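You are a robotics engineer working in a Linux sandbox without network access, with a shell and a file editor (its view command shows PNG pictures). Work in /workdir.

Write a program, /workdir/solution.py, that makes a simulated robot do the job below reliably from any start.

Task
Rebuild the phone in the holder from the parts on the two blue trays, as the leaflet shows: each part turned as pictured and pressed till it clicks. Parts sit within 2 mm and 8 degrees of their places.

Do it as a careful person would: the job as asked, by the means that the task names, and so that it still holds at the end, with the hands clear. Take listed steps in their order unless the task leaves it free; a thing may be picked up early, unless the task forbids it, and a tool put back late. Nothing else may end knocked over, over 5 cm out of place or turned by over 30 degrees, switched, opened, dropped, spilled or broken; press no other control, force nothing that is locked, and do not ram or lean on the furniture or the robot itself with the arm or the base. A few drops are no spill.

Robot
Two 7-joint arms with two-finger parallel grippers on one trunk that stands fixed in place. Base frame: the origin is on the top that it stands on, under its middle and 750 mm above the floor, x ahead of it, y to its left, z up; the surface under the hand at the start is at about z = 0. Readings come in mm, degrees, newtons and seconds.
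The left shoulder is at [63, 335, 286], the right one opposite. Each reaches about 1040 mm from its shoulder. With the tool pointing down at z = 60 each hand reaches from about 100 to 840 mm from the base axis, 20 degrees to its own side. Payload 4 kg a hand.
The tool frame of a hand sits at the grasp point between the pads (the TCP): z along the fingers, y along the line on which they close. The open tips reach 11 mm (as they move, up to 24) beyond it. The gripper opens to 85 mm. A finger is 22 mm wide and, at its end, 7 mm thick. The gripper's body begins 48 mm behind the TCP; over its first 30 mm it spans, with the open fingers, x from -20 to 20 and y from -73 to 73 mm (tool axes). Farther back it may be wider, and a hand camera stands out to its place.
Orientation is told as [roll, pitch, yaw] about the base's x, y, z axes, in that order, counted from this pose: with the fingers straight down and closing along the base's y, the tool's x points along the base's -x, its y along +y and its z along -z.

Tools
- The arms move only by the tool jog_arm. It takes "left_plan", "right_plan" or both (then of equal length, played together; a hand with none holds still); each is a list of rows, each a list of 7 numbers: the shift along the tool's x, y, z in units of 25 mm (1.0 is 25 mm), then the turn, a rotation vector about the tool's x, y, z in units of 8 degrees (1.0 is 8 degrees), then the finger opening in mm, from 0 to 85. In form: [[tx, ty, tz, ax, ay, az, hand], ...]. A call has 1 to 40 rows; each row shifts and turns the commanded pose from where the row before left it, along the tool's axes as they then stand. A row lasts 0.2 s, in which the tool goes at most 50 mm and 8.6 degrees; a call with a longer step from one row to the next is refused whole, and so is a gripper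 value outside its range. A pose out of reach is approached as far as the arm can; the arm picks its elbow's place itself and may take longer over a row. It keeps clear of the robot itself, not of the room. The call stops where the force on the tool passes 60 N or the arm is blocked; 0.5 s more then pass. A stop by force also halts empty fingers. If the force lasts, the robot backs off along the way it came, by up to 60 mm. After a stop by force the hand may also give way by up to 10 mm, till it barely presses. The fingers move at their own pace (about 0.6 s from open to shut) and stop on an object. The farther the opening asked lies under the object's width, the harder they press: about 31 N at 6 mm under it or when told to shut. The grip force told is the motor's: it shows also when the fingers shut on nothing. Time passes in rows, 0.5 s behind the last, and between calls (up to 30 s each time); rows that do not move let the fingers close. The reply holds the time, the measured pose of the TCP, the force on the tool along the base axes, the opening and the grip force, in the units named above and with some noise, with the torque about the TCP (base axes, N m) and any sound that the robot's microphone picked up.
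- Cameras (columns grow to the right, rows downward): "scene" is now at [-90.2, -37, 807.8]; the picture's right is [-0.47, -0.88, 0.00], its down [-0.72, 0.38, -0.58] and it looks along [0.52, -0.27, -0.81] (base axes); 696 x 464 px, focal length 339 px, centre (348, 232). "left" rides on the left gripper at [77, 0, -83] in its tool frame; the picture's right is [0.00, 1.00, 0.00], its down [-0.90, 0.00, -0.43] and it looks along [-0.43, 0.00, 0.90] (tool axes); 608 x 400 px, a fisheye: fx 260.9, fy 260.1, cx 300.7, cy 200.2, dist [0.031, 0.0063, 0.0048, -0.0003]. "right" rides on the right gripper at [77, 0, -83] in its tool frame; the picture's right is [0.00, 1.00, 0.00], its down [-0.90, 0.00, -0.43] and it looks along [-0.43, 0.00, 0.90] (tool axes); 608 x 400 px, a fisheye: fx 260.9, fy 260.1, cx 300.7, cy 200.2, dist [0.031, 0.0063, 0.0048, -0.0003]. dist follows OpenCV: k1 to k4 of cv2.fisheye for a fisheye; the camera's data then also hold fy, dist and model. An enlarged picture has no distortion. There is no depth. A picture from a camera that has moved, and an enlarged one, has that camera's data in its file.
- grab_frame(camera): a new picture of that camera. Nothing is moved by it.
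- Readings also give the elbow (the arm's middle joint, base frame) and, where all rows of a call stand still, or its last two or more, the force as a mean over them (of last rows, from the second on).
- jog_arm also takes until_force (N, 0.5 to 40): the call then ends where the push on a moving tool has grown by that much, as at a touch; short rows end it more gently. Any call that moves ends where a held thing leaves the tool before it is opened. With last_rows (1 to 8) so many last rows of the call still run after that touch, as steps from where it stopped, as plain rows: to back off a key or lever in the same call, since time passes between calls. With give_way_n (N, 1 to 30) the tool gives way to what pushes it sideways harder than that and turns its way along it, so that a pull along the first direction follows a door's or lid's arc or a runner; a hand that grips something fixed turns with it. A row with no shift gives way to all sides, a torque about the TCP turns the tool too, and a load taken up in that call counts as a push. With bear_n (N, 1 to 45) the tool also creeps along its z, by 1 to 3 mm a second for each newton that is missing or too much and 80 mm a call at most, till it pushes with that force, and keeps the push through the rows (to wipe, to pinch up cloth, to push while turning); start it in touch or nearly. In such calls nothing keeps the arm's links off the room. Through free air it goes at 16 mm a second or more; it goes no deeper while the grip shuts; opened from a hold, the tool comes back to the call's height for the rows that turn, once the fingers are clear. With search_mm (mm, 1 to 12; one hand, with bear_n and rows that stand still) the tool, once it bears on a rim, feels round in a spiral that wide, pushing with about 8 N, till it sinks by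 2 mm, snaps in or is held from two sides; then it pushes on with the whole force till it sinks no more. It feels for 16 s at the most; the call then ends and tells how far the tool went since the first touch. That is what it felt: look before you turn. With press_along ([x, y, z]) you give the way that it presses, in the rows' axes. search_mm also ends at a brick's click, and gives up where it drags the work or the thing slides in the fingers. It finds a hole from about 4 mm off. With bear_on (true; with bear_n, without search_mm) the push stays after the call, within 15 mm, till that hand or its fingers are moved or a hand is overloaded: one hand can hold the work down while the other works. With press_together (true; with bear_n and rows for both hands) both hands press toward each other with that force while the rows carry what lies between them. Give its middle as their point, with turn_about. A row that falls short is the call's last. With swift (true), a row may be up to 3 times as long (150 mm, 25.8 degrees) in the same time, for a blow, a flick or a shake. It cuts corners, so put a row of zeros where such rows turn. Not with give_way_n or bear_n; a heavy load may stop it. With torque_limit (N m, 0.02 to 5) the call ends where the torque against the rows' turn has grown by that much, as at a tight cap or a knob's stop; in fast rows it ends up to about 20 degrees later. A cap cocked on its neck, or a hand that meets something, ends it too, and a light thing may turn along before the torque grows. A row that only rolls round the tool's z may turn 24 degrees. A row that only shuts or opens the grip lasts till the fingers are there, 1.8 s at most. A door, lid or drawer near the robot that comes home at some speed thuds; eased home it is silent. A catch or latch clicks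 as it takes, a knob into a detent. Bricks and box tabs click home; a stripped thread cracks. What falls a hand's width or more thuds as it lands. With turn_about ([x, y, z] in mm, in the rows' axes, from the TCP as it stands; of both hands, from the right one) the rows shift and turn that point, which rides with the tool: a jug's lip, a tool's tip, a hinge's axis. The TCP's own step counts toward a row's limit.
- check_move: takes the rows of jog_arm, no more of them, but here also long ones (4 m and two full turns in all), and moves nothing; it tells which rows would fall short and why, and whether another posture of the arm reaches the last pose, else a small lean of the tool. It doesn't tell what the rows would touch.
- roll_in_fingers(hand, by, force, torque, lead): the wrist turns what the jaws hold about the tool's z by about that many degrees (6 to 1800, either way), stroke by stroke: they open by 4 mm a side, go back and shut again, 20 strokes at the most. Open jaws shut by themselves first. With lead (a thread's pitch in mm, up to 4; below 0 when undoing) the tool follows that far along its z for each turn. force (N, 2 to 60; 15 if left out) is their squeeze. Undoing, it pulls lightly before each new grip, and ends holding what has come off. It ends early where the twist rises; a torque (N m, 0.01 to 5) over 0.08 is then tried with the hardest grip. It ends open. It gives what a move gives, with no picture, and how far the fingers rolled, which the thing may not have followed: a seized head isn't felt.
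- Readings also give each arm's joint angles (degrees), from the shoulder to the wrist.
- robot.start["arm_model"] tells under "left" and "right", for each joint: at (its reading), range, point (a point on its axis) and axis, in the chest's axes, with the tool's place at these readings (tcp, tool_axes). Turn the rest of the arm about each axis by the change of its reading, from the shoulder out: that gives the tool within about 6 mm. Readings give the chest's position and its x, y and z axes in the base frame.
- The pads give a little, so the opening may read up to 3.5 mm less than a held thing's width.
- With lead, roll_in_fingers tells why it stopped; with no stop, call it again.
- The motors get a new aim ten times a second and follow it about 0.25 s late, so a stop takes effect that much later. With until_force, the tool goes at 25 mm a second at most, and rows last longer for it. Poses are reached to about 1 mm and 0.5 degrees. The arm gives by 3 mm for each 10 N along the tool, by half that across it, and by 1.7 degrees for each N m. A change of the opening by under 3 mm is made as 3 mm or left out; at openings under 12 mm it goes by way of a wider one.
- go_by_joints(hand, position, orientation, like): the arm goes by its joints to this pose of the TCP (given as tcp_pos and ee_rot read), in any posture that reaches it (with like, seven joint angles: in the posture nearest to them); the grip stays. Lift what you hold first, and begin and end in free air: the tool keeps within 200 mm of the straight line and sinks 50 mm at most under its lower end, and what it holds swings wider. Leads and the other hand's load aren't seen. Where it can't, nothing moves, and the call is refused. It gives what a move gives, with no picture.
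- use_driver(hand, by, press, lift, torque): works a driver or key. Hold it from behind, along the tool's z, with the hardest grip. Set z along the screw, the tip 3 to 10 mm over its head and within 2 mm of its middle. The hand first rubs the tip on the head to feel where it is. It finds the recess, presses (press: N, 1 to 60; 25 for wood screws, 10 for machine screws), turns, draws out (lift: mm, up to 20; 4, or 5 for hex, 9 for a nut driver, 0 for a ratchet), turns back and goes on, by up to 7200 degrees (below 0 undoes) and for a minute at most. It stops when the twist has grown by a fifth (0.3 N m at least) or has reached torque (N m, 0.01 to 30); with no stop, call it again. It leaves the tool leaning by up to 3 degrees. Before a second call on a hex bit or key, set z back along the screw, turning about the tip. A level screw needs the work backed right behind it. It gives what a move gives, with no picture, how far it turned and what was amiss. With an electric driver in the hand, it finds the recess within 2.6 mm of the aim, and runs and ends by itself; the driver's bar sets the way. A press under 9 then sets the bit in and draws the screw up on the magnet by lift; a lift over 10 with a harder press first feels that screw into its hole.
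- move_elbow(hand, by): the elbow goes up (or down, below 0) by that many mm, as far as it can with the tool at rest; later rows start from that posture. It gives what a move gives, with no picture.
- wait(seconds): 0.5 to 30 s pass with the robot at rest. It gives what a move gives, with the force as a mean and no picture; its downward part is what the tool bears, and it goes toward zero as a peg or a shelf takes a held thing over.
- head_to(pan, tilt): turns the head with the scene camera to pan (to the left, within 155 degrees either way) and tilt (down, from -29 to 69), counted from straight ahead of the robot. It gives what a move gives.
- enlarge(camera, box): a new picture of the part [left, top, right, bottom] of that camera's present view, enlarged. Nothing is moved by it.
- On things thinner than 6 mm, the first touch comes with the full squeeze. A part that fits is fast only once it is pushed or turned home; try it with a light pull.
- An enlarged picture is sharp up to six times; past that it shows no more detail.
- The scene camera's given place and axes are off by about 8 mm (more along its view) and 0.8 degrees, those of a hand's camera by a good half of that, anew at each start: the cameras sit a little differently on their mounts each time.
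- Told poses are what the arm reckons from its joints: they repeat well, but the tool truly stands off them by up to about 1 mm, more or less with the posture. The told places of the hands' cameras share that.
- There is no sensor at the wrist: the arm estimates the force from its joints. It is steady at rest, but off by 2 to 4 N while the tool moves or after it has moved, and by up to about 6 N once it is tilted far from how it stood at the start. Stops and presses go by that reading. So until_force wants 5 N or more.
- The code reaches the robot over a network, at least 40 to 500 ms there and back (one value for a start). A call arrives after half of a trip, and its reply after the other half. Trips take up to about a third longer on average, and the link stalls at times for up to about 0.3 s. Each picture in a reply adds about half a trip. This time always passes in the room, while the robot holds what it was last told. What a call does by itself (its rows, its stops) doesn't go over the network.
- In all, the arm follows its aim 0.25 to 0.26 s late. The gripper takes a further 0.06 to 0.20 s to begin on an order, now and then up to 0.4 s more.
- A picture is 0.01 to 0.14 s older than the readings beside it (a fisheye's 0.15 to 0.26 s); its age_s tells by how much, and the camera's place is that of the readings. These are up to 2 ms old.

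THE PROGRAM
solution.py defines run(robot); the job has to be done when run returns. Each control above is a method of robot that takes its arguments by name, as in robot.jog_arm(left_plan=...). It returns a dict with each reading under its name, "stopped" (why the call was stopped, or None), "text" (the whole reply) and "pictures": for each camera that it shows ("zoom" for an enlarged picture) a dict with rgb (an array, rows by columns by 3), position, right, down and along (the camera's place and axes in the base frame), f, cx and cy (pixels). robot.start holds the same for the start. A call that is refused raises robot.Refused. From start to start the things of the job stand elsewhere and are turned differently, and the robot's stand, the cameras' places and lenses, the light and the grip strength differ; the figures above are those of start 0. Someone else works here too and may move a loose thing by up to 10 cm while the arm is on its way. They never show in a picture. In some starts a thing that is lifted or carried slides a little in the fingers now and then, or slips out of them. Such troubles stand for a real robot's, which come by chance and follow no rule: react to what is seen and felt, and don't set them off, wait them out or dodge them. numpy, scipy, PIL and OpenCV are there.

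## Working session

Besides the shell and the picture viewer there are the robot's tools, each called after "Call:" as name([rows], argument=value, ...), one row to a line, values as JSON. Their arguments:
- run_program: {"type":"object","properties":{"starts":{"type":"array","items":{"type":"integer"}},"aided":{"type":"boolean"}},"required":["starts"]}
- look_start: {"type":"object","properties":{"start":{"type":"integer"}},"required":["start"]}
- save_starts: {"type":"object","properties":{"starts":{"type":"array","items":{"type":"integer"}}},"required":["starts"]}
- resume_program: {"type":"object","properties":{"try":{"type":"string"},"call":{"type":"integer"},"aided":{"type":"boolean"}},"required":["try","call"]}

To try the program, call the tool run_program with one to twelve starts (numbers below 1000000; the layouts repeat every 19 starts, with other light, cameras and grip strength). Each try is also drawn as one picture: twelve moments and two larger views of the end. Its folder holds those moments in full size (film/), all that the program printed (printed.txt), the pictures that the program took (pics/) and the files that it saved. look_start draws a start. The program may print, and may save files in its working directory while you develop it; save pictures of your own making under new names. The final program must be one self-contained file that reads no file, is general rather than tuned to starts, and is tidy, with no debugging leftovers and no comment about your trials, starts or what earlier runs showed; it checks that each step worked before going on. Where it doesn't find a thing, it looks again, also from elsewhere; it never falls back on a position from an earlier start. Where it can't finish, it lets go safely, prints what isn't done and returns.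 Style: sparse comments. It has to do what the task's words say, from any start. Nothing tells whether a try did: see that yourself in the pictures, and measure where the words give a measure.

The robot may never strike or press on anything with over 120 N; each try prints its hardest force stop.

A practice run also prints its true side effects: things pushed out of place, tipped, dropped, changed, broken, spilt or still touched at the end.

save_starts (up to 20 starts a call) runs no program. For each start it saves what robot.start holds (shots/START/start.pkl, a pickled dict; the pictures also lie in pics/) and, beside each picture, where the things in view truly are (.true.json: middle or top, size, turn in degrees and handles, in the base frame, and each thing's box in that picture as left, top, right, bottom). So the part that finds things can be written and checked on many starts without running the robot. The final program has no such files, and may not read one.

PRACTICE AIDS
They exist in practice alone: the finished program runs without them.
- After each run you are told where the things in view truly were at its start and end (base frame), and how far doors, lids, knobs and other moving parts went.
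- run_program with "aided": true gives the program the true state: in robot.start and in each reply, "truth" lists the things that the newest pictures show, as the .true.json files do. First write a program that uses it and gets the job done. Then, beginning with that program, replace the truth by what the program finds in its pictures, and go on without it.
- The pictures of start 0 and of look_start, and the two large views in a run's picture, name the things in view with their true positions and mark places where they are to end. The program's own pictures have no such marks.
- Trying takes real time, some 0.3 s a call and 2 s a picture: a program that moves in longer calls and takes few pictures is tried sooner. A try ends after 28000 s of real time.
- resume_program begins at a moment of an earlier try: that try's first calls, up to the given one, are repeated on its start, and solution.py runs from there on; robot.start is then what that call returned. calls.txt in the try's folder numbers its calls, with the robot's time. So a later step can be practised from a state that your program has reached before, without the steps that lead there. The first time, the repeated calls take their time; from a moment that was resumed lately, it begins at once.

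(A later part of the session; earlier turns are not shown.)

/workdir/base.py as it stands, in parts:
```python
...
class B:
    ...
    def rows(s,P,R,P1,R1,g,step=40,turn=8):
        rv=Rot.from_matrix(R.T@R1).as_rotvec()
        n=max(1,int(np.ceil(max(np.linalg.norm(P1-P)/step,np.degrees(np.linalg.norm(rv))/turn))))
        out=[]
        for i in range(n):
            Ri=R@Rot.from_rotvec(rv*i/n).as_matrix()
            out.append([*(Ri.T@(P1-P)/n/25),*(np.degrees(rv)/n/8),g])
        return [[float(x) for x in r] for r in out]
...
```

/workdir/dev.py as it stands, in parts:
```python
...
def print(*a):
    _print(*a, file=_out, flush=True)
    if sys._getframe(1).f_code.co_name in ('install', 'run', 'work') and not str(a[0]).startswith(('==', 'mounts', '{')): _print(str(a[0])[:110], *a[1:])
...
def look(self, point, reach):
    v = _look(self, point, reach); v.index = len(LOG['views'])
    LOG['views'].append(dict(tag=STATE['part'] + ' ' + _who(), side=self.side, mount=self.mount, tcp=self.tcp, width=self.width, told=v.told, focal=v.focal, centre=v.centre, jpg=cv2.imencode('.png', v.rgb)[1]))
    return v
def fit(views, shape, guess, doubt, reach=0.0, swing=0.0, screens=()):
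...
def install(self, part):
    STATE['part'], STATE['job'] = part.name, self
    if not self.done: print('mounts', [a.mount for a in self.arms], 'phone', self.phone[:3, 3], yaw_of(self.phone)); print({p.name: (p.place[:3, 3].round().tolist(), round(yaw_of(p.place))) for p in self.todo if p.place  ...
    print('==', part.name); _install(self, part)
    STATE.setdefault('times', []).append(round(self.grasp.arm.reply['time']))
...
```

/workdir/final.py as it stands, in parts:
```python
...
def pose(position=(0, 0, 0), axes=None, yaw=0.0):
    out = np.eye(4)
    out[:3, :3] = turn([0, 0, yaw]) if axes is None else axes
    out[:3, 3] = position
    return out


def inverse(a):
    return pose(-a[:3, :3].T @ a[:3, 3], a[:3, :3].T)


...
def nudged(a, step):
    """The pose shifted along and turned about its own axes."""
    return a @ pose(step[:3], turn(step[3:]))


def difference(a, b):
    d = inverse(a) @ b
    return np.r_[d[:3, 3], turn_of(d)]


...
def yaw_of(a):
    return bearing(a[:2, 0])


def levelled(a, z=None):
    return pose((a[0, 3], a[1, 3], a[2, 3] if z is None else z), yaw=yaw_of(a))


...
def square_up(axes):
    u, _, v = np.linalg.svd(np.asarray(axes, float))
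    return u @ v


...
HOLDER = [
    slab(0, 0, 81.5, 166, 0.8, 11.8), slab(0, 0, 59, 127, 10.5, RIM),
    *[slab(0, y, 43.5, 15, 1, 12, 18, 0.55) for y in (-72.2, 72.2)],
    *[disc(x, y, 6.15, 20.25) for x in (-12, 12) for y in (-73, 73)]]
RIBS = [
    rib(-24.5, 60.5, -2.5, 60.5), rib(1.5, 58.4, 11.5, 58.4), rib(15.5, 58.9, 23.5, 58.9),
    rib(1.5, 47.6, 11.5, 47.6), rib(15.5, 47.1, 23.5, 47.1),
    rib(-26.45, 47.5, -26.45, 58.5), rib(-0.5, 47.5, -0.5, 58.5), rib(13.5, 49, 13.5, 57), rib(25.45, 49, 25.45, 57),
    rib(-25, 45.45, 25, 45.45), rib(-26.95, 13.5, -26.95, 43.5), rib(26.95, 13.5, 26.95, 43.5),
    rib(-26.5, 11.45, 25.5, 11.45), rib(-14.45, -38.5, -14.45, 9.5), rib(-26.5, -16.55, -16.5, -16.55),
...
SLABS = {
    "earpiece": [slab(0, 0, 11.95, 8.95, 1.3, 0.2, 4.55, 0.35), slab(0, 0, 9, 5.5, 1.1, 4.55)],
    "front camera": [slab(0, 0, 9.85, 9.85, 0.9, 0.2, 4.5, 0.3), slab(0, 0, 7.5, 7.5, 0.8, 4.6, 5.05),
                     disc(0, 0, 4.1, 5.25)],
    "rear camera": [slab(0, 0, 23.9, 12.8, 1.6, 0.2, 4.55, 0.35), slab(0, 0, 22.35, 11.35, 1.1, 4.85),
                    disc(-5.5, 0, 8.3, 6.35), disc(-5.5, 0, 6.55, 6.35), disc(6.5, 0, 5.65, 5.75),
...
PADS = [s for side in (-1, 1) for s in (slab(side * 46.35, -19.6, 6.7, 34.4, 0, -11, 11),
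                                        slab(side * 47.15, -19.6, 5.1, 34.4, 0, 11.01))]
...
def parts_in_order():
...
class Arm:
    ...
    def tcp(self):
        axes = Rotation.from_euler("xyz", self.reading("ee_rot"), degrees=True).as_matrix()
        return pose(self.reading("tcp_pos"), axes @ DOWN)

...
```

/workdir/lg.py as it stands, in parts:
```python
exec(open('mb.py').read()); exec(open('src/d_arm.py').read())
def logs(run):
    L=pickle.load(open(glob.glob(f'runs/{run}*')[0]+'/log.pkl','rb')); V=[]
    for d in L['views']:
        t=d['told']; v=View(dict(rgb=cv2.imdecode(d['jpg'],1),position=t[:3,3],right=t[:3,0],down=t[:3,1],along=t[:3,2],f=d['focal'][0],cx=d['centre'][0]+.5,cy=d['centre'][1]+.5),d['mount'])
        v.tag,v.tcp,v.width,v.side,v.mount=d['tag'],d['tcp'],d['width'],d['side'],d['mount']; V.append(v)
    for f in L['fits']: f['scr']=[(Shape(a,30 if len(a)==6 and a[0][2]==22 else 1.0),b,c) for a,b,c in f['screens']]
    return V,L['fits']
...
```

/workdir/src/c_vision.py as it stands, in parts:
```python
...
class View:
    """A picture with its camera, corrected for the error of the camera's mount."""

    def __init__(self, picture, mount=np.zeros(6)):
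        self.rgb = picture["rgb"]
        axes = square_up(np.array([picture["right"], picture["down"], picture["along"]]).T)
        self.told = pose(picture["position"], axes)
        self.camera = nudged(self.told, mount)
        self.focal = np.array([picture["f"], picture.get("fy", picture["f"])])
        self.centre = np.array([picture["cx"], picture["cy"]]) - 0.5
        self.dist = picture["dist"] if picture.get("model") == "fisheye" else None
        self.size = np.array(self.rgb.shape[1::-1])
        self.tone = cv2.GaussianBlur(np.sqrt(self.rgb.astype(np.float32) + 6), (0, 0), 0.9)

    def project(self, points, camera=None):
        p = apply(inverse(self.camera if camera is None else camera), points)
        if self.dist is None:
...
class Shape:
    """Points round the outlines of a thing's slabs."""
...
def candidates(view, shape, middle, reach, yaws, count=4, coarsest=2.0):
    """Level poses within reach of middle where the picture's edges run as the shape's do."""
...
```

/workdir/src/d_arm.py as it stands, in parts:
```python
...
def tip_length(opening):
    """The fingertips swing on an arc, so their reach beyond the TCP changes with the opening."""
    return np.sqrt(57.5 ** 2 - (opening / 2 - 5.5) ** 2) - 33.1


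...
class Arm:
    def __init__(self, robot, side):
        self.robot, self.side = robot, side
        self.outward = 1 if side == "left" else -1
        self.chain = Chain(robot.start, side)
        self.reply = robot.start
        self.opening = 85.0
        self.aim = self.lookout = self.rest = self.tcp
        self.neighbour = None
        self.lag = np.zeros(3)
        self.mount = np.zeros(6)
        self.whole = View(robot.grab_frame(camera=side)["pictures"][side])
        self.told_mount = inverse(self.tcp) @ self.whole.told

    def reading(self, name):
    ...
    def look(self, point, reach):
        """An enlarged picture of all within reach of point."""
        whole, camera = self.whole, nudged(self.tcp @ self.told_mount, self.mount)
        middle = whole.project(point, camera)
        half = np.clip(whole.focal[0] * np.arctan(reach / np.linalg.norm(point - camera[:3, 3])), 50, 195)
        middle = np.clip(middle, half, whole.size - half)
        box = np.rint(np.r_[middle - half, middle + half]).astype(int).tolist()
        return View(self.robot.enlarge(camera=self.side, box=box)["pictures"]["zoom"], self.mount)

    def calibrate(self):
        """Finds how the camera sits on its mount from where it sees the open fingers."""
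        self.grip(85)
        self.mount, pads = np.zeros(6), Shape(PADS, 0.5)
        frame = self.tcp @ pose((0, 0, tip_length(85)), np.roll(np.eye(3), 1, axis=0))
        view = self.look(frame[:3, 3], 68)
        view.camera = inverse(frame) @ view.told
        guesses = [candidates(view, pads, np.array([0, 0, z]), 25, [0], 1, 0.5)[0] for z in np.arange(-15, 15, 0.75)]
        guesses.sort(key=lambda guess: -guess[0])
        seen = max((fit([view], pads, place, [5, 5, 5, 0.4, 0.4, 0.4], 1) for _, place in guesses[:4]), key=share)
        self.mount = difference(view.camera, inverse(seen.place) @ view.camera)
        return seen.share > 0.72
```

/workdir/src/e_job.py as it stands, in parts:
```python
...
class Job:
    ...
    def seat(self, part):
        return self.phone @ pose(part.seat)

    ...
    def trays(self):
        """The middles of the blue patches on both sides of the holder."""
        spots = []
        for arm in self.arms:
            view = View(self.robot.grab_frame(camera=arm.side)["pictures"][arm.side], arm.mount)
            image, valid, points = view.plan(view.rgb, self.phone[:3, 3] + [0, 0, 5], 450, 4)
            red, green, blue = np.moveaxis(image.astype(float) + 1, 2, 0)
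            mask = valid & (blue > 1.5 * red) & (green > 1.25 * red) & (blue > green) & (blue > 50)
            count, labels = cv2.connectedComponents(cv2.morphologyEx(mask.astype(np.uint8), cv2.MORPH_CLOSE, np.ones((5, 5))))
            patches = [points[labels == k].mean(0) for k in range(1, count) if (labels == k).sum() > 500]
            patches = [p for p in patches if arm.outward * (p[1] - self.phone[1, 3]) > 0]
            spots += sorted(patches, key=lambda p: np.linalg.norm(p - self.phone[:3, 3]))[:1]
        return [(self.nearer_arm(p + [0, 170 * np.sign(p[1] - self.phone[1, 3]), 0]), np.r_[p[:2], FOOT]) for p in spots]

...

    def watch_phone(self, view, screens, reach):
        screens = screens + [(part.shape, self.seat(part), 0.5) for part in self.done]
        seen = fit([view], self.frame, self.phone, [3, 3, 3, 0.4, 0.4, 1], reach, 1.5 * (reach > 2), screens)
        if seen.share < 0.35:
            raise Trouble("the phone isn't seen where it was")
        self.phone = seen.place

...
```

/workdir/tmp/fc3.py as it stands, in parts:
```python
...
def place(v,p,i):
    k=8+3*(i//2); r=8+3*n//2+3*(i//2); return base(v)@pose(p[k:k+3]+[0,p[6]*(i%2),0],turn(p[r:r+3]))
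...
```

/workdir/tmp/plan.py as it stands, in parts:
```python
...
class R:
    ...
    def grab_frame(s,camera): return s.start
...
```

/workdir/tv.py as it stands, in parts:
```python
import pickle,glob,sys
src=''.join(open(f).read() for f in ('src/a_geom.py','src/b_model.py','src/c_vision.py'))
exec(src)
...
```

View /workdir/tmp/a.png

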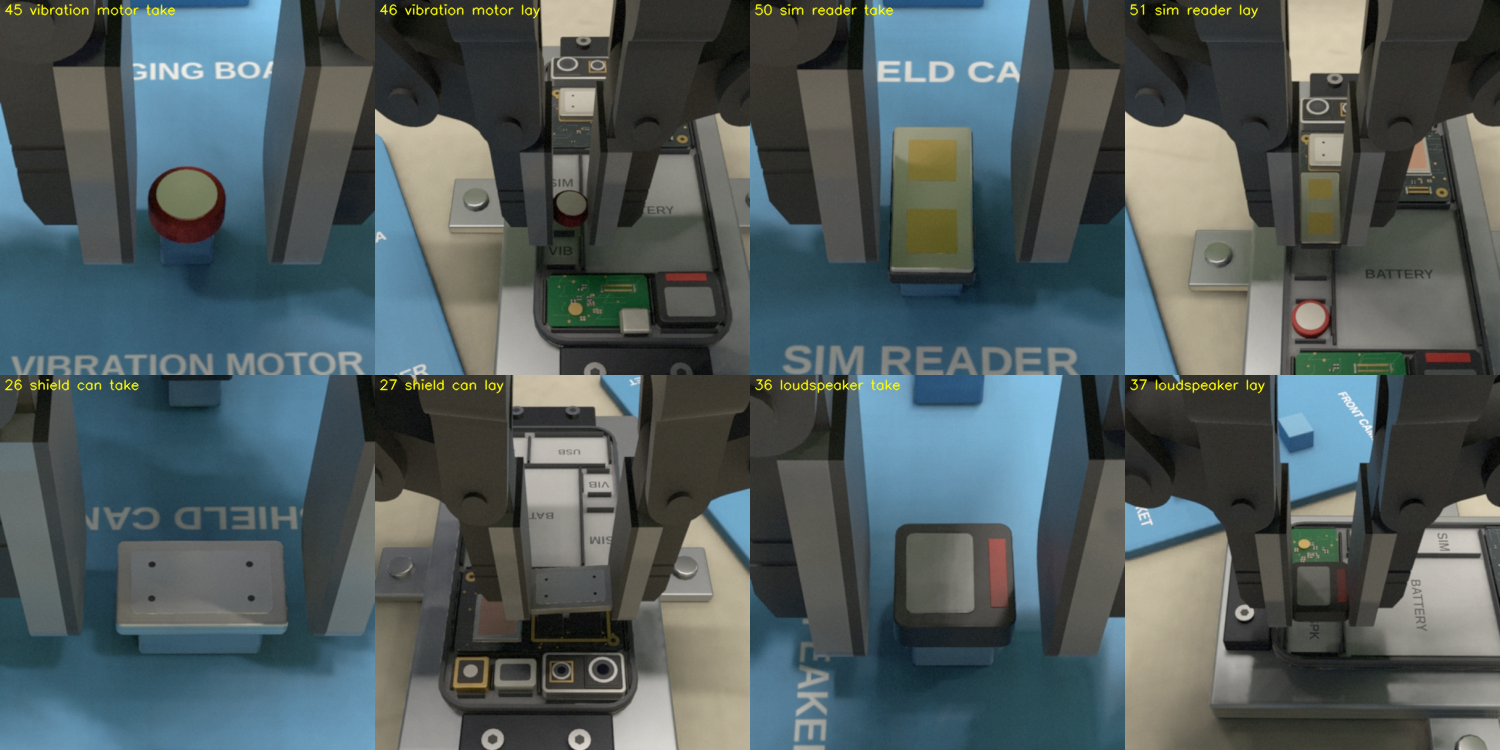

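```bash
cd /workdir
python - <<'E'
s=open('src/c_vision.py').read()
s=s.replace('''    """A picture with its camera, corrected for the error of the camera's mount."""

    def __init__(self, picture, mount=np.zeros(6)):
        self.rgb = picture["rgb"]
        axes = square_up(np.array([picture["right"], picture["down"], picture["along"]]).T)
        self.told = pose(picture["position"], axes)
        self.camera = nudged(self.told, mount)
''','''    """A picture with its camera's pose: the told one, unless a better one is known."""

    def __init__(self, picture, camera=None):
        self.rgb = picture["rgb"]
        axes = square_up(np.array([picture["right"], picture["down"], picture["along"]]).T)
        self.camera = pose(picture["position"], axes) if camera is None else camera
''')
open('src/c_vision.py','w').write(s)
s=open('src/d_arm.py').read()
s=s.replace('''        self.mount = np.zeros(6)
        self.whole = View(robot.grab_frame(camera=side)["pictures"][side])
        self.told_mount = inverse(self.tcp) @ self.whole.told
''','''        self.whole = View(robot.grab_frame(camera=side)["pictures"][side])
        self.mount = inverse(self.tcp) @ self.whole.camera
''')
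s=s.replace("whole, camera = self.whole, nudged(self.tcp @ self.told_mount, self.mount)","whole, camera = self.whole, self.tcp @ self.mount")
s=s.replace('''["pictures"]["zoom"], self.mount)''','''["pictures"]["zoom"], camera)''')
old=s[s.index("        self.mount, pads = np.zeros(6)"):]
new='''        pads, frame = Shape(PADS, 0.5), pose((0, 0, tip_length(85)), np.roll(np.eye(3), 1, axis=0))
        view = self.look((self.tcp @ frame)[:3, 3], 68)
        view.camera = inverse(frame) @ self.mount
        guesses = [candidates(view, pads, np.array([0, 0, z]), 25, [0], 1, 0.5)[0] for z in np.arange(-15, 15, 0.75)]
        guesses.sort(key=lambda guess: -guess[0])
        seen = max((fit([view], pads, place, [5, 5, 5, 0.4, 0.4, 0.4], 1) for _, place in guesses[:4]), key=share)
        if seen.share > 0.72:
            self.mount = frame @ inverse(seen.place) @ view.camera
        return seen.share > 0.72
'''
s=s.replace(old,new)
open('src/d_arm.py','w').write(s)
s=open('src/e_job.py').read()
s=s.replace('["pictures"][arm.side], arm.mount)','["pictures"][arm.side], arm.tcp @ arm.mount)')
open('src/e_job.py','w').write(s)
d=open('dev.py').read()
d=d.replace("mount=self.mount, tcp=self.tcp, width=self.width, told=v.told,","tcp=self.tcp, width=self.width, camera=v.camera,").replace("[a.mount for a in self.arms]","[a.mount[:3, 3] for a in self.arms]")
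open('dev.py','w').write(d)
l=open('lg.py').read()
l=l.replace("t=d['told'];","t=d['camera'] if 'camera' in d else nudged(d['told'],d['mount']);").replace("cy=d['centre'][1]+.5),d['mount'])","cy=d['centre'][1]+.5))").replace("v.tag,v.tcp,v.width,v.side,v.mount=d['tag'],d['tcp'],d['width'],d['side'],d['mount']","v.tag,v.tcp,v.width,v.side=d['tag'],d['tcp'],d['width'],d['side']")
open('lg.py','w').write(l)
E
cat mb.py | head -60; cat tv.py | head -50
cat > tmp/t4.py <<'E'
import sys; runs=sys.argv[1:]; sys.argv=['x']
exec(open('lg.py').read())
import time
P=parts_in_order(); names=[p.name for p in P]
def moved(p): return [(x+p.seat[0],y+p.seat[1],w,h,c,lo+p.seat[2],hi+p.seat[2],f) for x,y,w,h,c,lo,hi,f in SLABS[p.name]]
rng=np.random.default_rng(0)
for run in runs:
  V,F=logs(run); print(run)
  for f in F:
    v=V[f['view']]
    if f['who']!='watch_phone' or not v.tag.endswith('lay') or V[f['view']-1].tag.endswith('lay'): continue
    k=names.index(v.tag[:-4]); out=[]
    for mode in (0,1):
        sh=Shape(HOLDER+RIBS+(sum([moved(p) for p in P[:k]],[]) if mode else [])); scr=f['scr'][:2] if mode else f['scr']
        R=[];t=time.time()
        for n in range(6):
            g=nudged(f['place'],np.r_[rng.uniform(-2,2,2),rng.uniform(-1,1),0,0,rng.uniform(-.3,.3)])
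            s=fit([v],sh,g,[3,3,3,.4,.4,1],3.5,.5,scr); R.append(np.r_[difference(f['place']@pose(P[k].seat),s.place@pose(P[k].seat))[:3],s.share])
        R=np.array(R); b=R[np.argmax(R[:,3])]
        out.append(f'{b[:3].round(1)} s{b[3]:.2f} n{s.count} bad {(np.abs(R-b)[:,:2].max(1)>.5).sum()} sd {R[:,:2].std(0).max():.2f} t{(time.time()-t)/6:.1f}')
    print(f['view'],v.tag[:8].ljust(8),*out,sep=' | ')
E
python tmp/t4.py 021_start13 021_start7
```

```text
exec(open('tv.py').read())
import copy
def bundle(views,hands,slabs,place,mounts,windows=(1,.6,.4,.3,.2,.2),shift_sd=.25,mount_sd=(3,.4),slab_sd=(1,1,1.5,1.5,.7,1,1,.3),free=None,screens=(),shifts=None,pose_sd=(1,1,.01,.01,.01,1),tie=None):
    slabs=np.array(slabs,float); s0=slabs.copy(); mounts=np.array(mounts,float); m0=mounts.copy(); shifts=np.zeros((len(views),3)) if shifts is None else shifts.copy()
    ns=slabs.size; N=ns+12+3*len(views)+6; p0=place.copy()
    sd=np.tile(slab_sd,(len(slabs),1)).astype(float)
    if free is not None: sd=sd*np.where(free,1,1e-3)
    flat=slabs[:,5]==slabs[:,6]; round_=(slabs[:,2]==slabs[:,3])&(slabs[:,4]==slabs[:,2]/2)
    sd[slabs[:,4]==0,4]=1e-3; sd[slabs[:,7]==0,7]=1e-3
    for w in windows:
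        S=Shape(slabs,.5); H=np.zeros((N,N)); b=np.zeros(N); stat=np.zeros((len(slabs),3))
        for i,(v,h) in enumerate(zip(views,hands)):
            v.camera=pose(shifts[i])@nudged(v.told,mounts[h])
            e=Edges(v,S,place,2*w,screens)
            if not e.count: continue
            eye=apply(inverse(place),v.camera[:3,3]); P=S.silhouette(eye)
            idx=np.array([np.argmin(np.abs(P-p).sum(1)+100*(S.slab!=k)) for p,k in zip(e.points,e.slab)])
            width=max(w*e.scale,5*w); f,cl=e.nearest(np.zeros(e.count),width)
            ag=cl*np.clip(1-(f/(1.5*width))**2,0,1)**2; wt=ag/(.25*max(e.scale,5))**2
            J=np.zeros((e.count,N)); n=S.normal[idx]; ax,ay=abs(n.T)
            def sh(**d):
                T=copy.copy(S)
                for k,val in d.items(): setattr(T,k,getattr(S,k)+val)
                return ((v.project(apply(place,T.silhouette(eye)[idx]))-e.pixels)*e.across).sum(1)/.01
            out=sh(xy=.01*S.normal)
            cols=[out*n[:,0],out*n[:,1],out*ax/2,out*ay/2,out*(1-ax-ay),sh(low=.01),sh(high=.01),sh(fillet=.01)]
            for k,c in enumerate(cols): J[np.arange(e.count),e.slab*8+k]=c
            for k in range(6): J[:,ns+6*h+k]=e.shift(place,nudged(v.camera,.01*np.eye(6)[k]))/.01
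            for k in range(3): J[:,ns+12+3*i+k]=e.shift(place,pose(.01*np.eye(3)[k])@v.camera)/.01
            J[:,-6:]=e.slope(place)
            H+=J.T*wt@J; b+=J.T@(wt*f)
            np.add.at(stat,e.slab,np.c_[np.ones(e.count),ag,ag*(f/e.scale)**2])
        pr=np.r_[sd.ravel(),np.tile(np.repeat(mount_sd,3),2),np.full(shifts.size,shift_sd),pose_sd]
        H+=np.diag(1/pr**2); b-=np.r_[(slabs-s0).ravel(),(mounts-m0).ravel(),shifts.ravel(),difference(p0,place)]/pr**2
        def con(terms,val=0):
            r=np.zeros(N)
            for (k,j),c in terms: r[k*8+j]+=c
            H[:]+=1e5*np.outer(r,r); b[:]-=1e5*r*(r[:ns]@slabs.ravel()-val)
        for k in range(len(slabs)):
            if flat[k]: con([((k,5),1),((k,6),-1)])
            if round_[k]: con([((k,2),1),((k,3),-1)]); con([((k,2),.5),((k,4),-1)])
        for t in tie or []: con(t)
        d=np.linalg.solve(H,b)
        slabs+=d[:ns].reshape(-1,8); mounts+=d[ns:ns+12].reshape(2,6); shifts+=d[ns+12:-6].reshape(-1,3); place=nudged(place,d[-6:])
        slabs[:,4]=np.clip(slabs[:,4],0,np.minimum(slabs[:,2],slabs[:,3])/2); slabs[:,7]=slabs[:,7].clip(0)
        slabs[s0[:,4]==0,4]=0
    for i,(v,h) in enumerate(zip(views,hands)): v.camera=pose(shifts[i])@nudged(v.told,mounts[h])
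    for s,t in zip(slabs,stat): print(s,'n',int(t[0]),'share %.2f rms %.3f'%(t[1]/max(t[0],1),np.sqrt(t[2]/max(t[1],1e-6))))
    return slabs,place,mounts,shifts
def over(v,S,place,k=1.15,screens=()):
    e=Edges(v,S,place,.4,screens); im=cv2.resize(v.rgb[:,:,::-1],None,fx=k,fy=k,interpolation=cv2.INTER_CUBIC); im=(255*(im/255.)**.7).astype(np.uint8)
    if e.count:
        f,cl=e.nearest(np.zeros(e.count),max(.2*e.scale,1))
        for p,ok in zip((e.pixels+.5)*k-.5,cl*(abs(f)<max(.2*e.scale,1))): cv2.circle(im,tuple(np.rint(p*16).astype(int)),14,(0,255,0) if ok>.5 else (0,0,255),-1,cv2.LINE_AA,4)
    return np.ascontiguousarray(im[::-1,::-1])
import pickle,glob,sys
src=''.join(open(f).read() for f in ('src/a_geom.py','src/b_model.py','src/c_vision.py'))
exec(src)
from mont import mont
np.set_printoptions(precision=2,suppress=True,linewidth=200)
def load(run): return pickle.load(open(glob.glob(f'runs/{run}_start*')[0]+'/log.pkl','rb'))
def draw(view,shape,place,screens=(),crop=None,im=None,out=400):
    e=Edges(view,shape,place,.4,screens)
    c=view.project(apply(place,[0,0,2])); r=crop or shape.radius*view.scale(place[:3,3])*1.15+10
    k=out/2/r; M=np.array([[k,0,out/2-k*c[0]],[0,k,out/2-k*c[1]]])
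    im=cv2.warpAffine(view.rgb[:,:,::-1],M,(out,out),flags=cv2.INTER_CUBIC)
    im=(255*(im/255.)**.7).astype(np.uint8)
    if e.count:
        f,cl=e.nearest(np.zeros(e.count),max(.2*e.scale,1))
        for p,ok in zip(e.pixels@M[:,:2].T+M[:,2],cl*(abs(f)<max(.2*e.scale,1))): cv2.circle(im,tuple(np.rint(p*16).astype(int)),14,(0,255,0) if ok>.5 else (0,0,255),-1,cv2.LINE_AA,4)
    return np.ascontiguousarray(im[::-1,::-1])
021_start13
7 | earpiece | [0. 0. 0.] s0.54 n812 bad 2 sd 0.24 t0.2 | [1.1 0.5 1.4] s0.54 n811 bad 4 sd 0.49 t0.2
12 | front ca | [-0.1  0.  -0. ] s0.53 n554 bad 0 sd 0.05 t0.2 | [-0.2 -0.1  0. ] s0.53 n555 bad 2 sd 0.44 t0.2
17 | rear cam | [0. 0. 0.] s0.62 n893 bad 0 sd 0.00 t0.2 | [ 0. -0.  0.] s0.62 n1100 bad 0 sd 0.00 t0.2
22 | main boa | [ 0. -0.  0.] s0.75 n769 bad 0 sd 0.09 t0.2 | [-0.  0. -0.] s0.71 n842 bad 0 sd 0.12 t0.3
27 | shield c | [0. 0. 0.] s0.67 n1291 bad 1 sd 0.60 t0.3 | [0.  0.  0.1] s0.66 n2114 bad 0 sd 0.00 t0.3
32 | charging | [-0.2  0.5  0.8] s0.65 n709 bad 0 sd 0.18 t0.2 | [-0.2  0.5  0.8] s0.65 n711 bad 0 sd 0.25 t0.3
37 | loudspea | [-0. -0. -0.] s0.60 n699 bad 0 sd 0.00 t0.2 | [0.  0.1 0.1] s0.57 n841 bad 0 sd 0.12 t0.3
41 | loudspea | [-0. -0. -0.] s0.57 n720 bad 0 sd 0.00 t0.2 | [0.  0.  0.1] s0.57 n835 bad 0 sd 0.08 t0.3
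46 | vibratio | [ 0.  0. -0.] s0.68 n931 bad 0 sd 0.00 t0.2 | [-0.  -0.   0.1] s0.59 n1690 bad 0 sd 0.01 t0.3
51 | sim read | [-0.3 -0.  -0.1] s0.63 n755 bad 0 sd 0.00 t0.2 | [-0.   0.1 -0.2] s0.54 n1420 bad 0 sd 0.00 t0.3
56 | slim bat | [ 0.  -0.1 -0. ] s0.75 n447 bad 1 sd 0.35 t0.2 | [0.1 0.5 0.2] s0.63 n1137 bad 3 sd 0.69 t0.3
61 | flex str | [-0.1 -0.6 -0.1] s0.71 n540 bad 1 sd 0.53 t0.2 | [-0.1 -1.7 -1.1] s0.49 n1638 bad 0 sd 0.12 t0.3
66 | port bra | [-0.1 -0.1 -0.3] s0.65 n573 bad 0 sd 0.06 t0.2 | [ 0.1 -0.3 -0.1] s0.55 n1392 bad 0 sd 0.21 t0.4
71 | board co | [-0.1 -2.4 -1.3] s0.58 n1164 bad 4 sd 1.07 t0.3 | [ 0.  -2.7 -2.2] s0.60 n3092 bad 4 sd 1.36 t0.5
75 | board co | [ 0.1 -0.4 -0.8] s0.64 n1222 bad 0 sd 0.19 t0.3 | [ 0.  -0.3 -0.8] s0.59 n3080 bad 0 sd 0.00 t0.5
80 | teal bac | [-0.1  0.   0.1] s0.69 n705 bad 0 sd 0.00 t0.3 | [-0.1  0.   0.1] s0.69 n705 bad 0 sd 0.00 t0.4
021_start7
7 | earpiece | [-0.  0. -0.] s0.64 n968 bad 0 sd 0.00 t0.2 | [-0.  0. -0.] s0.64 n968 bad 0 sd 0.00 t0.2
12 | front ca | [-0. -0.  0.] s0.73 n910 bad 0 sd 0.00 t0.2 | [ 0. -0.  0.] s0.73 n1016 bad 0 sd 0.00 t0.2
17 | rear cam | [ 0. -0. -0.] s0.65 n765 bad 0 sd 0.00 t0.2 | [-0. -0.  0.] s0.64 n859 bad 0 sd 0.00 t0.2
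22 | main boa | [-0. -0.  0.] s0.81 n719 bad 0 sd 0.00 t0.2 | [ 0. -0.  0.] s0.81 n746 bad 0 sd 0.00 t0.3
27 | shield c | [-0.  0. -0.] s0.70 n692 bad 0 sd 0.00 t0.2 | [-0. -0.  0.] s0.62 n1139 bad 0 sd 0.00 t0.3
32 | charging | [ 0.1 -0.7  1. ] s0.64 n1322 bad 5 sd 0.29 t0.2 | [ 0.1 -0.7  1. ] s0.59 n2265 bad 4 sd 0.34 t0.3
37 | loudspea | [ 0. -0.  0.] s0.73 n687 bad 0 sd 0.00 t0.2 | [-0.  0.  0.] s0.64 n956 bad 0 sd 0.00 t0.3
41 | loudspea | [ 0. -0. -0.] s0.69 n768 bad 0 sd 0.00 t0.2 | [0. 0. 0.] s0.62 n993 bad 0 sd 0.00 t0.3
47 | loudspea | [ 0.  0. -0.] s0.67 n770 bad 0 sd 0.01 t0.2 | [ 0.  0. -0.] s0.61 n994 bad 0 sd 0.02 t0.3
52 | vibratio | [ 0. -0.  0.] s0.64 n818 bad 0 sd 0.01 t0.3 | [-0.   0.  -0.1] s0.57 n1657 bad 0 sd 0.00 t0.4
57 | sim read | [-0.  0. -0.] s0.66 n744 bad 0 sd 0.00 t0.2 | [-0.   0.1 -0.2] s0.60 n1407 bad 0 sd 0.00 t0.3
62 | slim bat | [-0.1  0.   0. ] s0.69 n931 bad 0 sd 0.09 t0.2 | [ 0.  -0.   0.1] s0.61 n2213 bad 0 sd 0.00 t0.4
67 | flex str | [0.2 0.5 1. ] s0.77 n515 bad 1 sd 0.38 t0.2 | [ 0.1 -0.7 -0.2] s0.54 n1657 bad 0 sd 0.16 t0.4
```

```bash
cd /workdir && cat > tmp/t5.py <<'E'
import sys; runs=sys.argv[1:]; sys.argv=['x']
exec(open('lg.py').read())
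P=parts_in_order(); names=[p.name for p in P]
def moved(p): return [(x+p.seat[0],y+p.seat[1],w,h,c,lo+p.seat[2],hi+p.seat[2],f) for x,y,w,h,c,lo,hi,f in SLABS[p.name]]
def on_level(place, eye, z):
    line = place[:3, 3] - eye
    return levelled(pose(line * (z - place[2, 3]) / line[2]) @ place)
pads, frame = Shape(PADS, 0.5), pose((0, 0, tip_length(85)), np.roll(np.eye(3), 1, axis=0))
def calib(view):
    view.camera=inverse(frame)@inverse(view.tcp)@view.camera
    guesses = [candidates(view, pads, np.array([0, 0, z]), 25, [0], 1, 0.5)[0] for z in np.arange(-15, 15, 0.75)]
    guesses.sort(key=lambda guess: -guess[0])
    seen = max((fit([view], pads, place, [5, 5, 5, 0.4, 0.4, 0.4], 1) for _, place in guesses[:4]), key=share)
    return frame @ inverse(seen.place) @ view.camera
rng=np.random.default_rng(0)
for run in runs:
  V,F=logs(run); print(run); M={v.side:calib(v) for v in V[:2]}
  for v in V[2:]: v.camera=v.tcp@M[v.side]
  ref=pose((298.6,-49.6,-.5),yaw=-89.9); rows={}
  for f in F:
    v=V[f['view']]
    if f['who']!='watch_phone': continue
    k=names.index(v.tag.rsplit(' ',1)[0]); out=[]
    for mode in (0,1,2,3):
        sh=Shape(HOLDER+RIBS+(sum([moved(p) for p in P[:k]],[]) if mode&1 else [])); scr=f['scr'][:2] if mode&1 else f['scr']
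        g=nudged(ref,np.r_[rng.uniform(-1,1,2),0,0,0,0])
        s=fit([v],sh,g,[3,3,.01,.01,.01,1] if mode&2 else [3,3,3,.4,.4,1],2.5,.5,scr)
        seat=s.place@pose(P[k].seat); e=on_level(seat,v.camera[:3,3],P[k].seat[2]-.5)
        d=difference(ref@pose(P[k].seat),e)
        out.append(f'{d[0]:5.2f} {d[1]:5.2f} z{seat[2,3]-e[2,3]:4.1f} s{s.share:.2f}'); rows.setdefault((k,v.side),[]).append(d[:2])
    if '13' in run: print(f['view'],v.side[0],v.tag[:6].ljust(6),v.tag[-3:],f'{yaw_of(v.tcp):4.0f}',*out,sep='|')
  A=[np.array(r).reshape(-1,4,2) for r in rows.values()]; dev=np.concatenate([a-np.median(a,0) for a in A])
  print('rms',np.sqrt((dev**2).sum(2).mean(0)),'max',np.abs(dev).max((0,2)))
E
python tmp/t5.py 021_start13 021_start7 021_start9
```

```text
021_start13
7|l|earpie|lay| -90| 1.25 -0.27 z 0.3 s0.54| 1.25 -0.26 z 0.2 s0.54| 1.27 -0.30 z 0.0 s0.50| 1.27 -0.30 z 0.0 s0.50
8|l|earpie|lay| -89| 1.25 -0.57 z 0.1 s0.54| 1.24 -0.57 z 0.1 s0.54| 1.26 -0.56 z 0.0 s0.54| 1.26 -0.56 z 0.0 s0.54
9|l|earpie|ate| -90| 1.47 -0.63 z-0.8 s0.54| 1.18 -0.67 z-1.2 s0.60| 1.35 -0.57 z-0.0 s0.53| 1.35 -0.57 z-0.0 s0.53
12|l|front |lay| -89| 1.62 -0.24 z 0.2 s0.58| 1.62 -0.24 z 0.2 s0.58| 1.61 -0.35 z 0.0 s0.51| 1.60 -0.35 z 0.0 s0.52
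13|l|front |lay| -89| 1.49 -0.13 z-0.1 s0.58| 1.49 -0.13 z-0.1 s0.56| 1.46 -0.26 z 0.0 s0.54| 1.47 -0.27 z 0.0 s0.53
14|l|front |ate| -90| 1.41 -0.55 z-0.5 s0.59| 1.14 -0.62 z-1.2 s0.62| 1.38 -0.51 z-0.0 s0.55| 1.39 -0.51 z-0.0 s0.57
17|l|rear c|lay| -90| 1.27 -0.49 z-0.5 s0.60| 1.26 -0.48 z-0.5 s0.59| 1.10 -0.43 z-0.0 s0.49| 1.14 -0.44 z-0.0 s0.51
18|l|rear c|lay| -90| 1.45 -0.41 z-0.8 s0.62| 1.47 -0.41 z-0.8 s0.62| 1.28 -0.14 z 0.0 s0.43| 1.29 -0.33 z-0.0 s0.40
19|l|rear c|ate| -90| 1.20 -0.63 z-0.7 s0.65| 1.22 -0.61 z-0.6 s0.66| 1.12 -0.55 z-0.0 s0.53| 1.09 -0.56 z-0.0 s0.55
22|l|main b|lay|-179| 0.09 -1.83 z-0.8 s0.75| 0.12 -1.83 z-0.4 s0.67| 0.11 -1.77 z-0.0 s0.48| 0.14 -1.73 z-0.0 s0.46
23|l|main b|lay|-180| 0.10 -1.64 z-0.4 s0.67| 0.10 -1.66 z-0.4 s0.64| 0.11 -2.09 z-0.0 s0.49| 0.09 -2.11 z-0.0 s0.51
24|l|main b|ate|-180| 0.31 -1.53 z-0.5 s0.70| 0.31 -1.55 z-0.6 s0.69| 0.31 -1.55 z-0.0 s0.52| 0.32 -1.73 z-0.0 s0.55
27|r|shield|lay|   0| 0.79  0.60 z-0.1 s0.67| 0.79  0.59 z-0.0 s0.66| 0.77  0.66 z-0.0 s0.59| 0.78  0.60 z 0.0 s0.61
28|r|shield|lay|  -1| 0.48  0.55 z-0.1 s0.65| 0.49  0.56 z-0.1 s0.64| 0.46  0.56 z-0.0 s0.63| 0.48  0.56 z-0.0 s0.62
29|r|shield|ate|  -0| 0.66  0.56 z 0.4 s0.70| 0.66  0.56 z 0.4 s0.66| 0.66  0.64 z 0.0 s0.66| 0.67  0.63 z 0.0 s0.61
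32|r|chargi|lay|   0| 0.58  0.35 z 0.4 s0.63| 0.58  0.35 z 0.4 s0.63| 0.63  0.38 z 0.0 s0.56| 0.63  0.38 z 0.0 s0.56
33|r|chargi|lay|   0| 0.17  0.53 z 0.1 s0.68| 0.17  0.53 z 0.1 s0.68| 0.15  0.55 z 0.0 s0.67| 0.15  0.55 z 0.0 s0.67
34|r|chargi|ate|  -0| 0.50  0.96 z 0.1 s0.70| 0.50  0.96 z 0.1 s0.70| 0.47  0.98 z-0.0 s0.68| 0.47  0.98 z-0.0 s0.68
37|r|loudsp|lay| -90| 1.63 -0.33 z-0.2 s0.60| 1.57 -0.21 z 0.0 s0.57| 1.63 -0.28 z-0.0 s0.57| 1.61 -0.30 z-0.0 s0.52
38|r|loudsp|lay| -90| 1.41 -0.15 z 0.3 s0.54| 1.40 -0.18 z 0.2 s0.58| 1.51 -0.31 z-0.0 s0.51| 1.42 -0.31 z 0.0 s0.54
39|r|loudsp|ate| -90| 1.43 -0.52 z-0.2 s0.58| 1.43 -0.47 z 0.1 s0.58| 1.53 -0.51 z 0.0 s0.55| 1.47 -0.52 z 0.0 s0.53
41|r|loudsp|lay| -90| 1.08 -0.19 z-0.1 s0.55| 1.05 -0.12 z 0.1 s0.57| 1.08 -0.23 z-0.0 s0.52| 0.92 -0.20 z 0.0 s0.51
42|r|loudsp|lay| -90| 1.32  0.20 z 0.5 s0.52| 1.30  0.18 z 0.5 s0.56| 1.45 -0.01 z-0.0 s0.52| 1.36  0.01 z 0.0 s0.53
43|r|loudsp|ate| -89| 1.58 -0.26 z-0.6 s0.57| 1.58 -0.17 z 0.8 s0.57| 1.59 -0.29 z 0.0 s0.53| 1.58 -0.28 z 0.0 s0.52
46|r|vibrat|lay|-180| 0.59 -0.72 z 0.3 s0.72| 0.56 -0.70 z 0.4 s0.61| 0.51 -0.82 z 0.0 s0.63| 0.51 -0.82 z 0.0 s0.56
47|r|vibrat|lay| 180| 0.39 -0.73 z 0.4 s0.69| 0.37 -0.70 z 0.4 s0.59| 0.37 -0.84 z 0.0 s0.61| 0.37 -0.80 z 0.0 s0.54
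48|r|vibrat|ate| 180| 0.21 -0.84 z 0.7 s0.70| 0.20 -0.79 z 0.8 s0.65| 0.21 -0.93 z 0.0 s0.60| 0.25 -0.91 z 0.0 s0.57
51|r|sim re|lay|-180| 0.43 -1.03 z-0.2 s0.66| 0.71 -0.68 z 0.2 s0.62| 0.70 -0.86 z-0.0 s0.60| 0.71 -0.72 z-0.0 s0.55
52|r|sim re|lay| 180| 0.26 -0.96 z 0.0 s0.64| 0.43 -0.78 z 0.3 s0.61| 0.47 -0.95 z 0.0 s0.61| 0.46 -0.85 z-0.0 s0.55
53|r|sim re|ate| 180| 0.64 -0.59 z 0.4 s0.68| 0.63 -0.60 z 0.4 s0.61| 0.64 -0.74 z-0.0 s0.60| 0.66 -0.70 z-0.0 s0.57
56|r|slim b|lay|  -0| 0.63  0.08 z-0.2 s0.75| 0.68  0.36 z 0.0 s0.62| 0.71  0.74 z-0.0 s0.69| 0.69  0.37 z-0.0 s0.56
57|r|slim b|lay|   0| 0.44  0.38 z 0.2 s0.68| 0.50  0.23 z 0.5 s0.61| 0.44  0.41 z 0.0 s0.65| 0.43  0.32 z 0.0 s0.56
58|r|slim b|ate|  -0| 0.73  0.54 z 0.1 s0.67| 0.66  0.50 z 0.1 s0.63| 0.67  0.71 z-0.0 s0.65| 0.66  0.54 z-0.0 s0.60
61|l|flex s|lay|   0|-0.14  0.99 z-0.5 s0.69|-0.02  0.43 z-0.4 s0.48| 0.04  0.93 z-0.0 s0.57| 0.14  0.26 z 0.0 s0.44
62|l|flex s|lay|   0| 0.25 -0.17 z-0.7 s0.61| 0.16  0.30 z-0.6 s0.50|-0.10  0.13 z 0.0 s0.41| 0.43  0.10 z 0.0 s0.46
63|l|flex s|ate|   0| 0.30  1.11 z 0.7 s0.63| 0.34  0.65 z-0.6 s0.51| 0.44  1.16 z 0.0 s0.55| 0.41  0.53 z-0.0 s0.42
66|l|port b|lay|   0| 0.04  0.83 z-0.1 s0.50| 0.07  0.57 z-0.5 s0.52| 0.21  0.85 z 0.0 s0.47| 0.13  0.40 z 0.0 s0.45
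67|l|port b|lay|  -1| 0.06  0.84 z-0.2 s0.57| 0.13  0.59 z-0.6 s0.52| 0.22  0.85 z 0.0 s0.54| 0.22  0.39 z 0.0 s0.44
68|l|port b|ate|  -0|-0.14  0.62 z-0.4 s0.63|-0.04  0.57 z-0.4 s0.57|-0.16  0.70 z-0.0 s0.59|-0.09  0.55 z-0.0 s0.49
71|l|board |lay|   1| 0.10  0.33 z-0.5 s0.68| 0.08  0.35 z-0.5 s0.60| 0.05  0.12 z-0.0 s0.43| 0.10  0.21 z-0.0 s0.47
72|l|board |lay|   1| 0.42  0.33 z 0.3 s0.57| 0.29  0.61 z-0.7 s0.58| 0.43  0.34 z-0.0 s0.42| 0.34  0.43 z-0.0 s0.43
73|l|board |ate|   0| 0.16  0.49 z-0.4 s0.60| 0.15  0.54 z-0.5 s0.60| 0.20  0.38 z-0.0 s0.50| 0.18  0.47 z-0.0 s0.50
75|l|board |lay|   0| 0.01  0.10 z 0.1 s0.57|-0.23  0.31 z-0.6 s0.59|-0.15  1.81 z-0.0 s0.43|-0.21  0.15 z-0.0 s0.44
76|l|board |lay|   0| 0.07  0.43 z-0.7 s0.65| 0.02  0.44 z-0.7 s0.57| 0.22  2.03 z 0.0 s0.45| 0.08  0.25 z-0.0 s0.42
77|l|board |ate|   0| 0.07  0.40 z-0.3 s0.62| 0.10  0.46 z-0.4 s0.58| 0.04  0.32 z-0.0 s0.56| 0.10  0.41 z-0.0 s0.53
80|r|teal b|lay|   1| 0.69 -0.23 z 0.6 s0.69| 0.69 -0.23 z 0.6 s0.69| 0.48  0.13 z-0.0 s0.64| 0.48  0.13 z-0.0 s0.64
81|r|teal b|lay|   1| 0.70 -0.17 z 0.5 s0.68| 0.70 -0.17 z 0.5 s0.68| 0.52  0.14 z-0.0 s0.62| 0.52  0.14 z-0.0 s0.62
82|r|teal b|ate|  -0| 0.81  0.54 z-0.3 s0.73| 0.80  0.53 z-0.3 s0.74| 0.95  0.46 z-0.0 s0.68| 0.65  0.44 z-0.0 s0.66
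rms [0.29 0.22 0.41 0.21] max [1.16 0.7  1.67 0.53]
021_start7
rms [0.25 0.23 0.27 0.21] max [0.44 0.47 0.85 0.56]
021_start9
rms [0.29 0.29 0.28 0.27] max [0.77 0.79 0.74 0.71]
```

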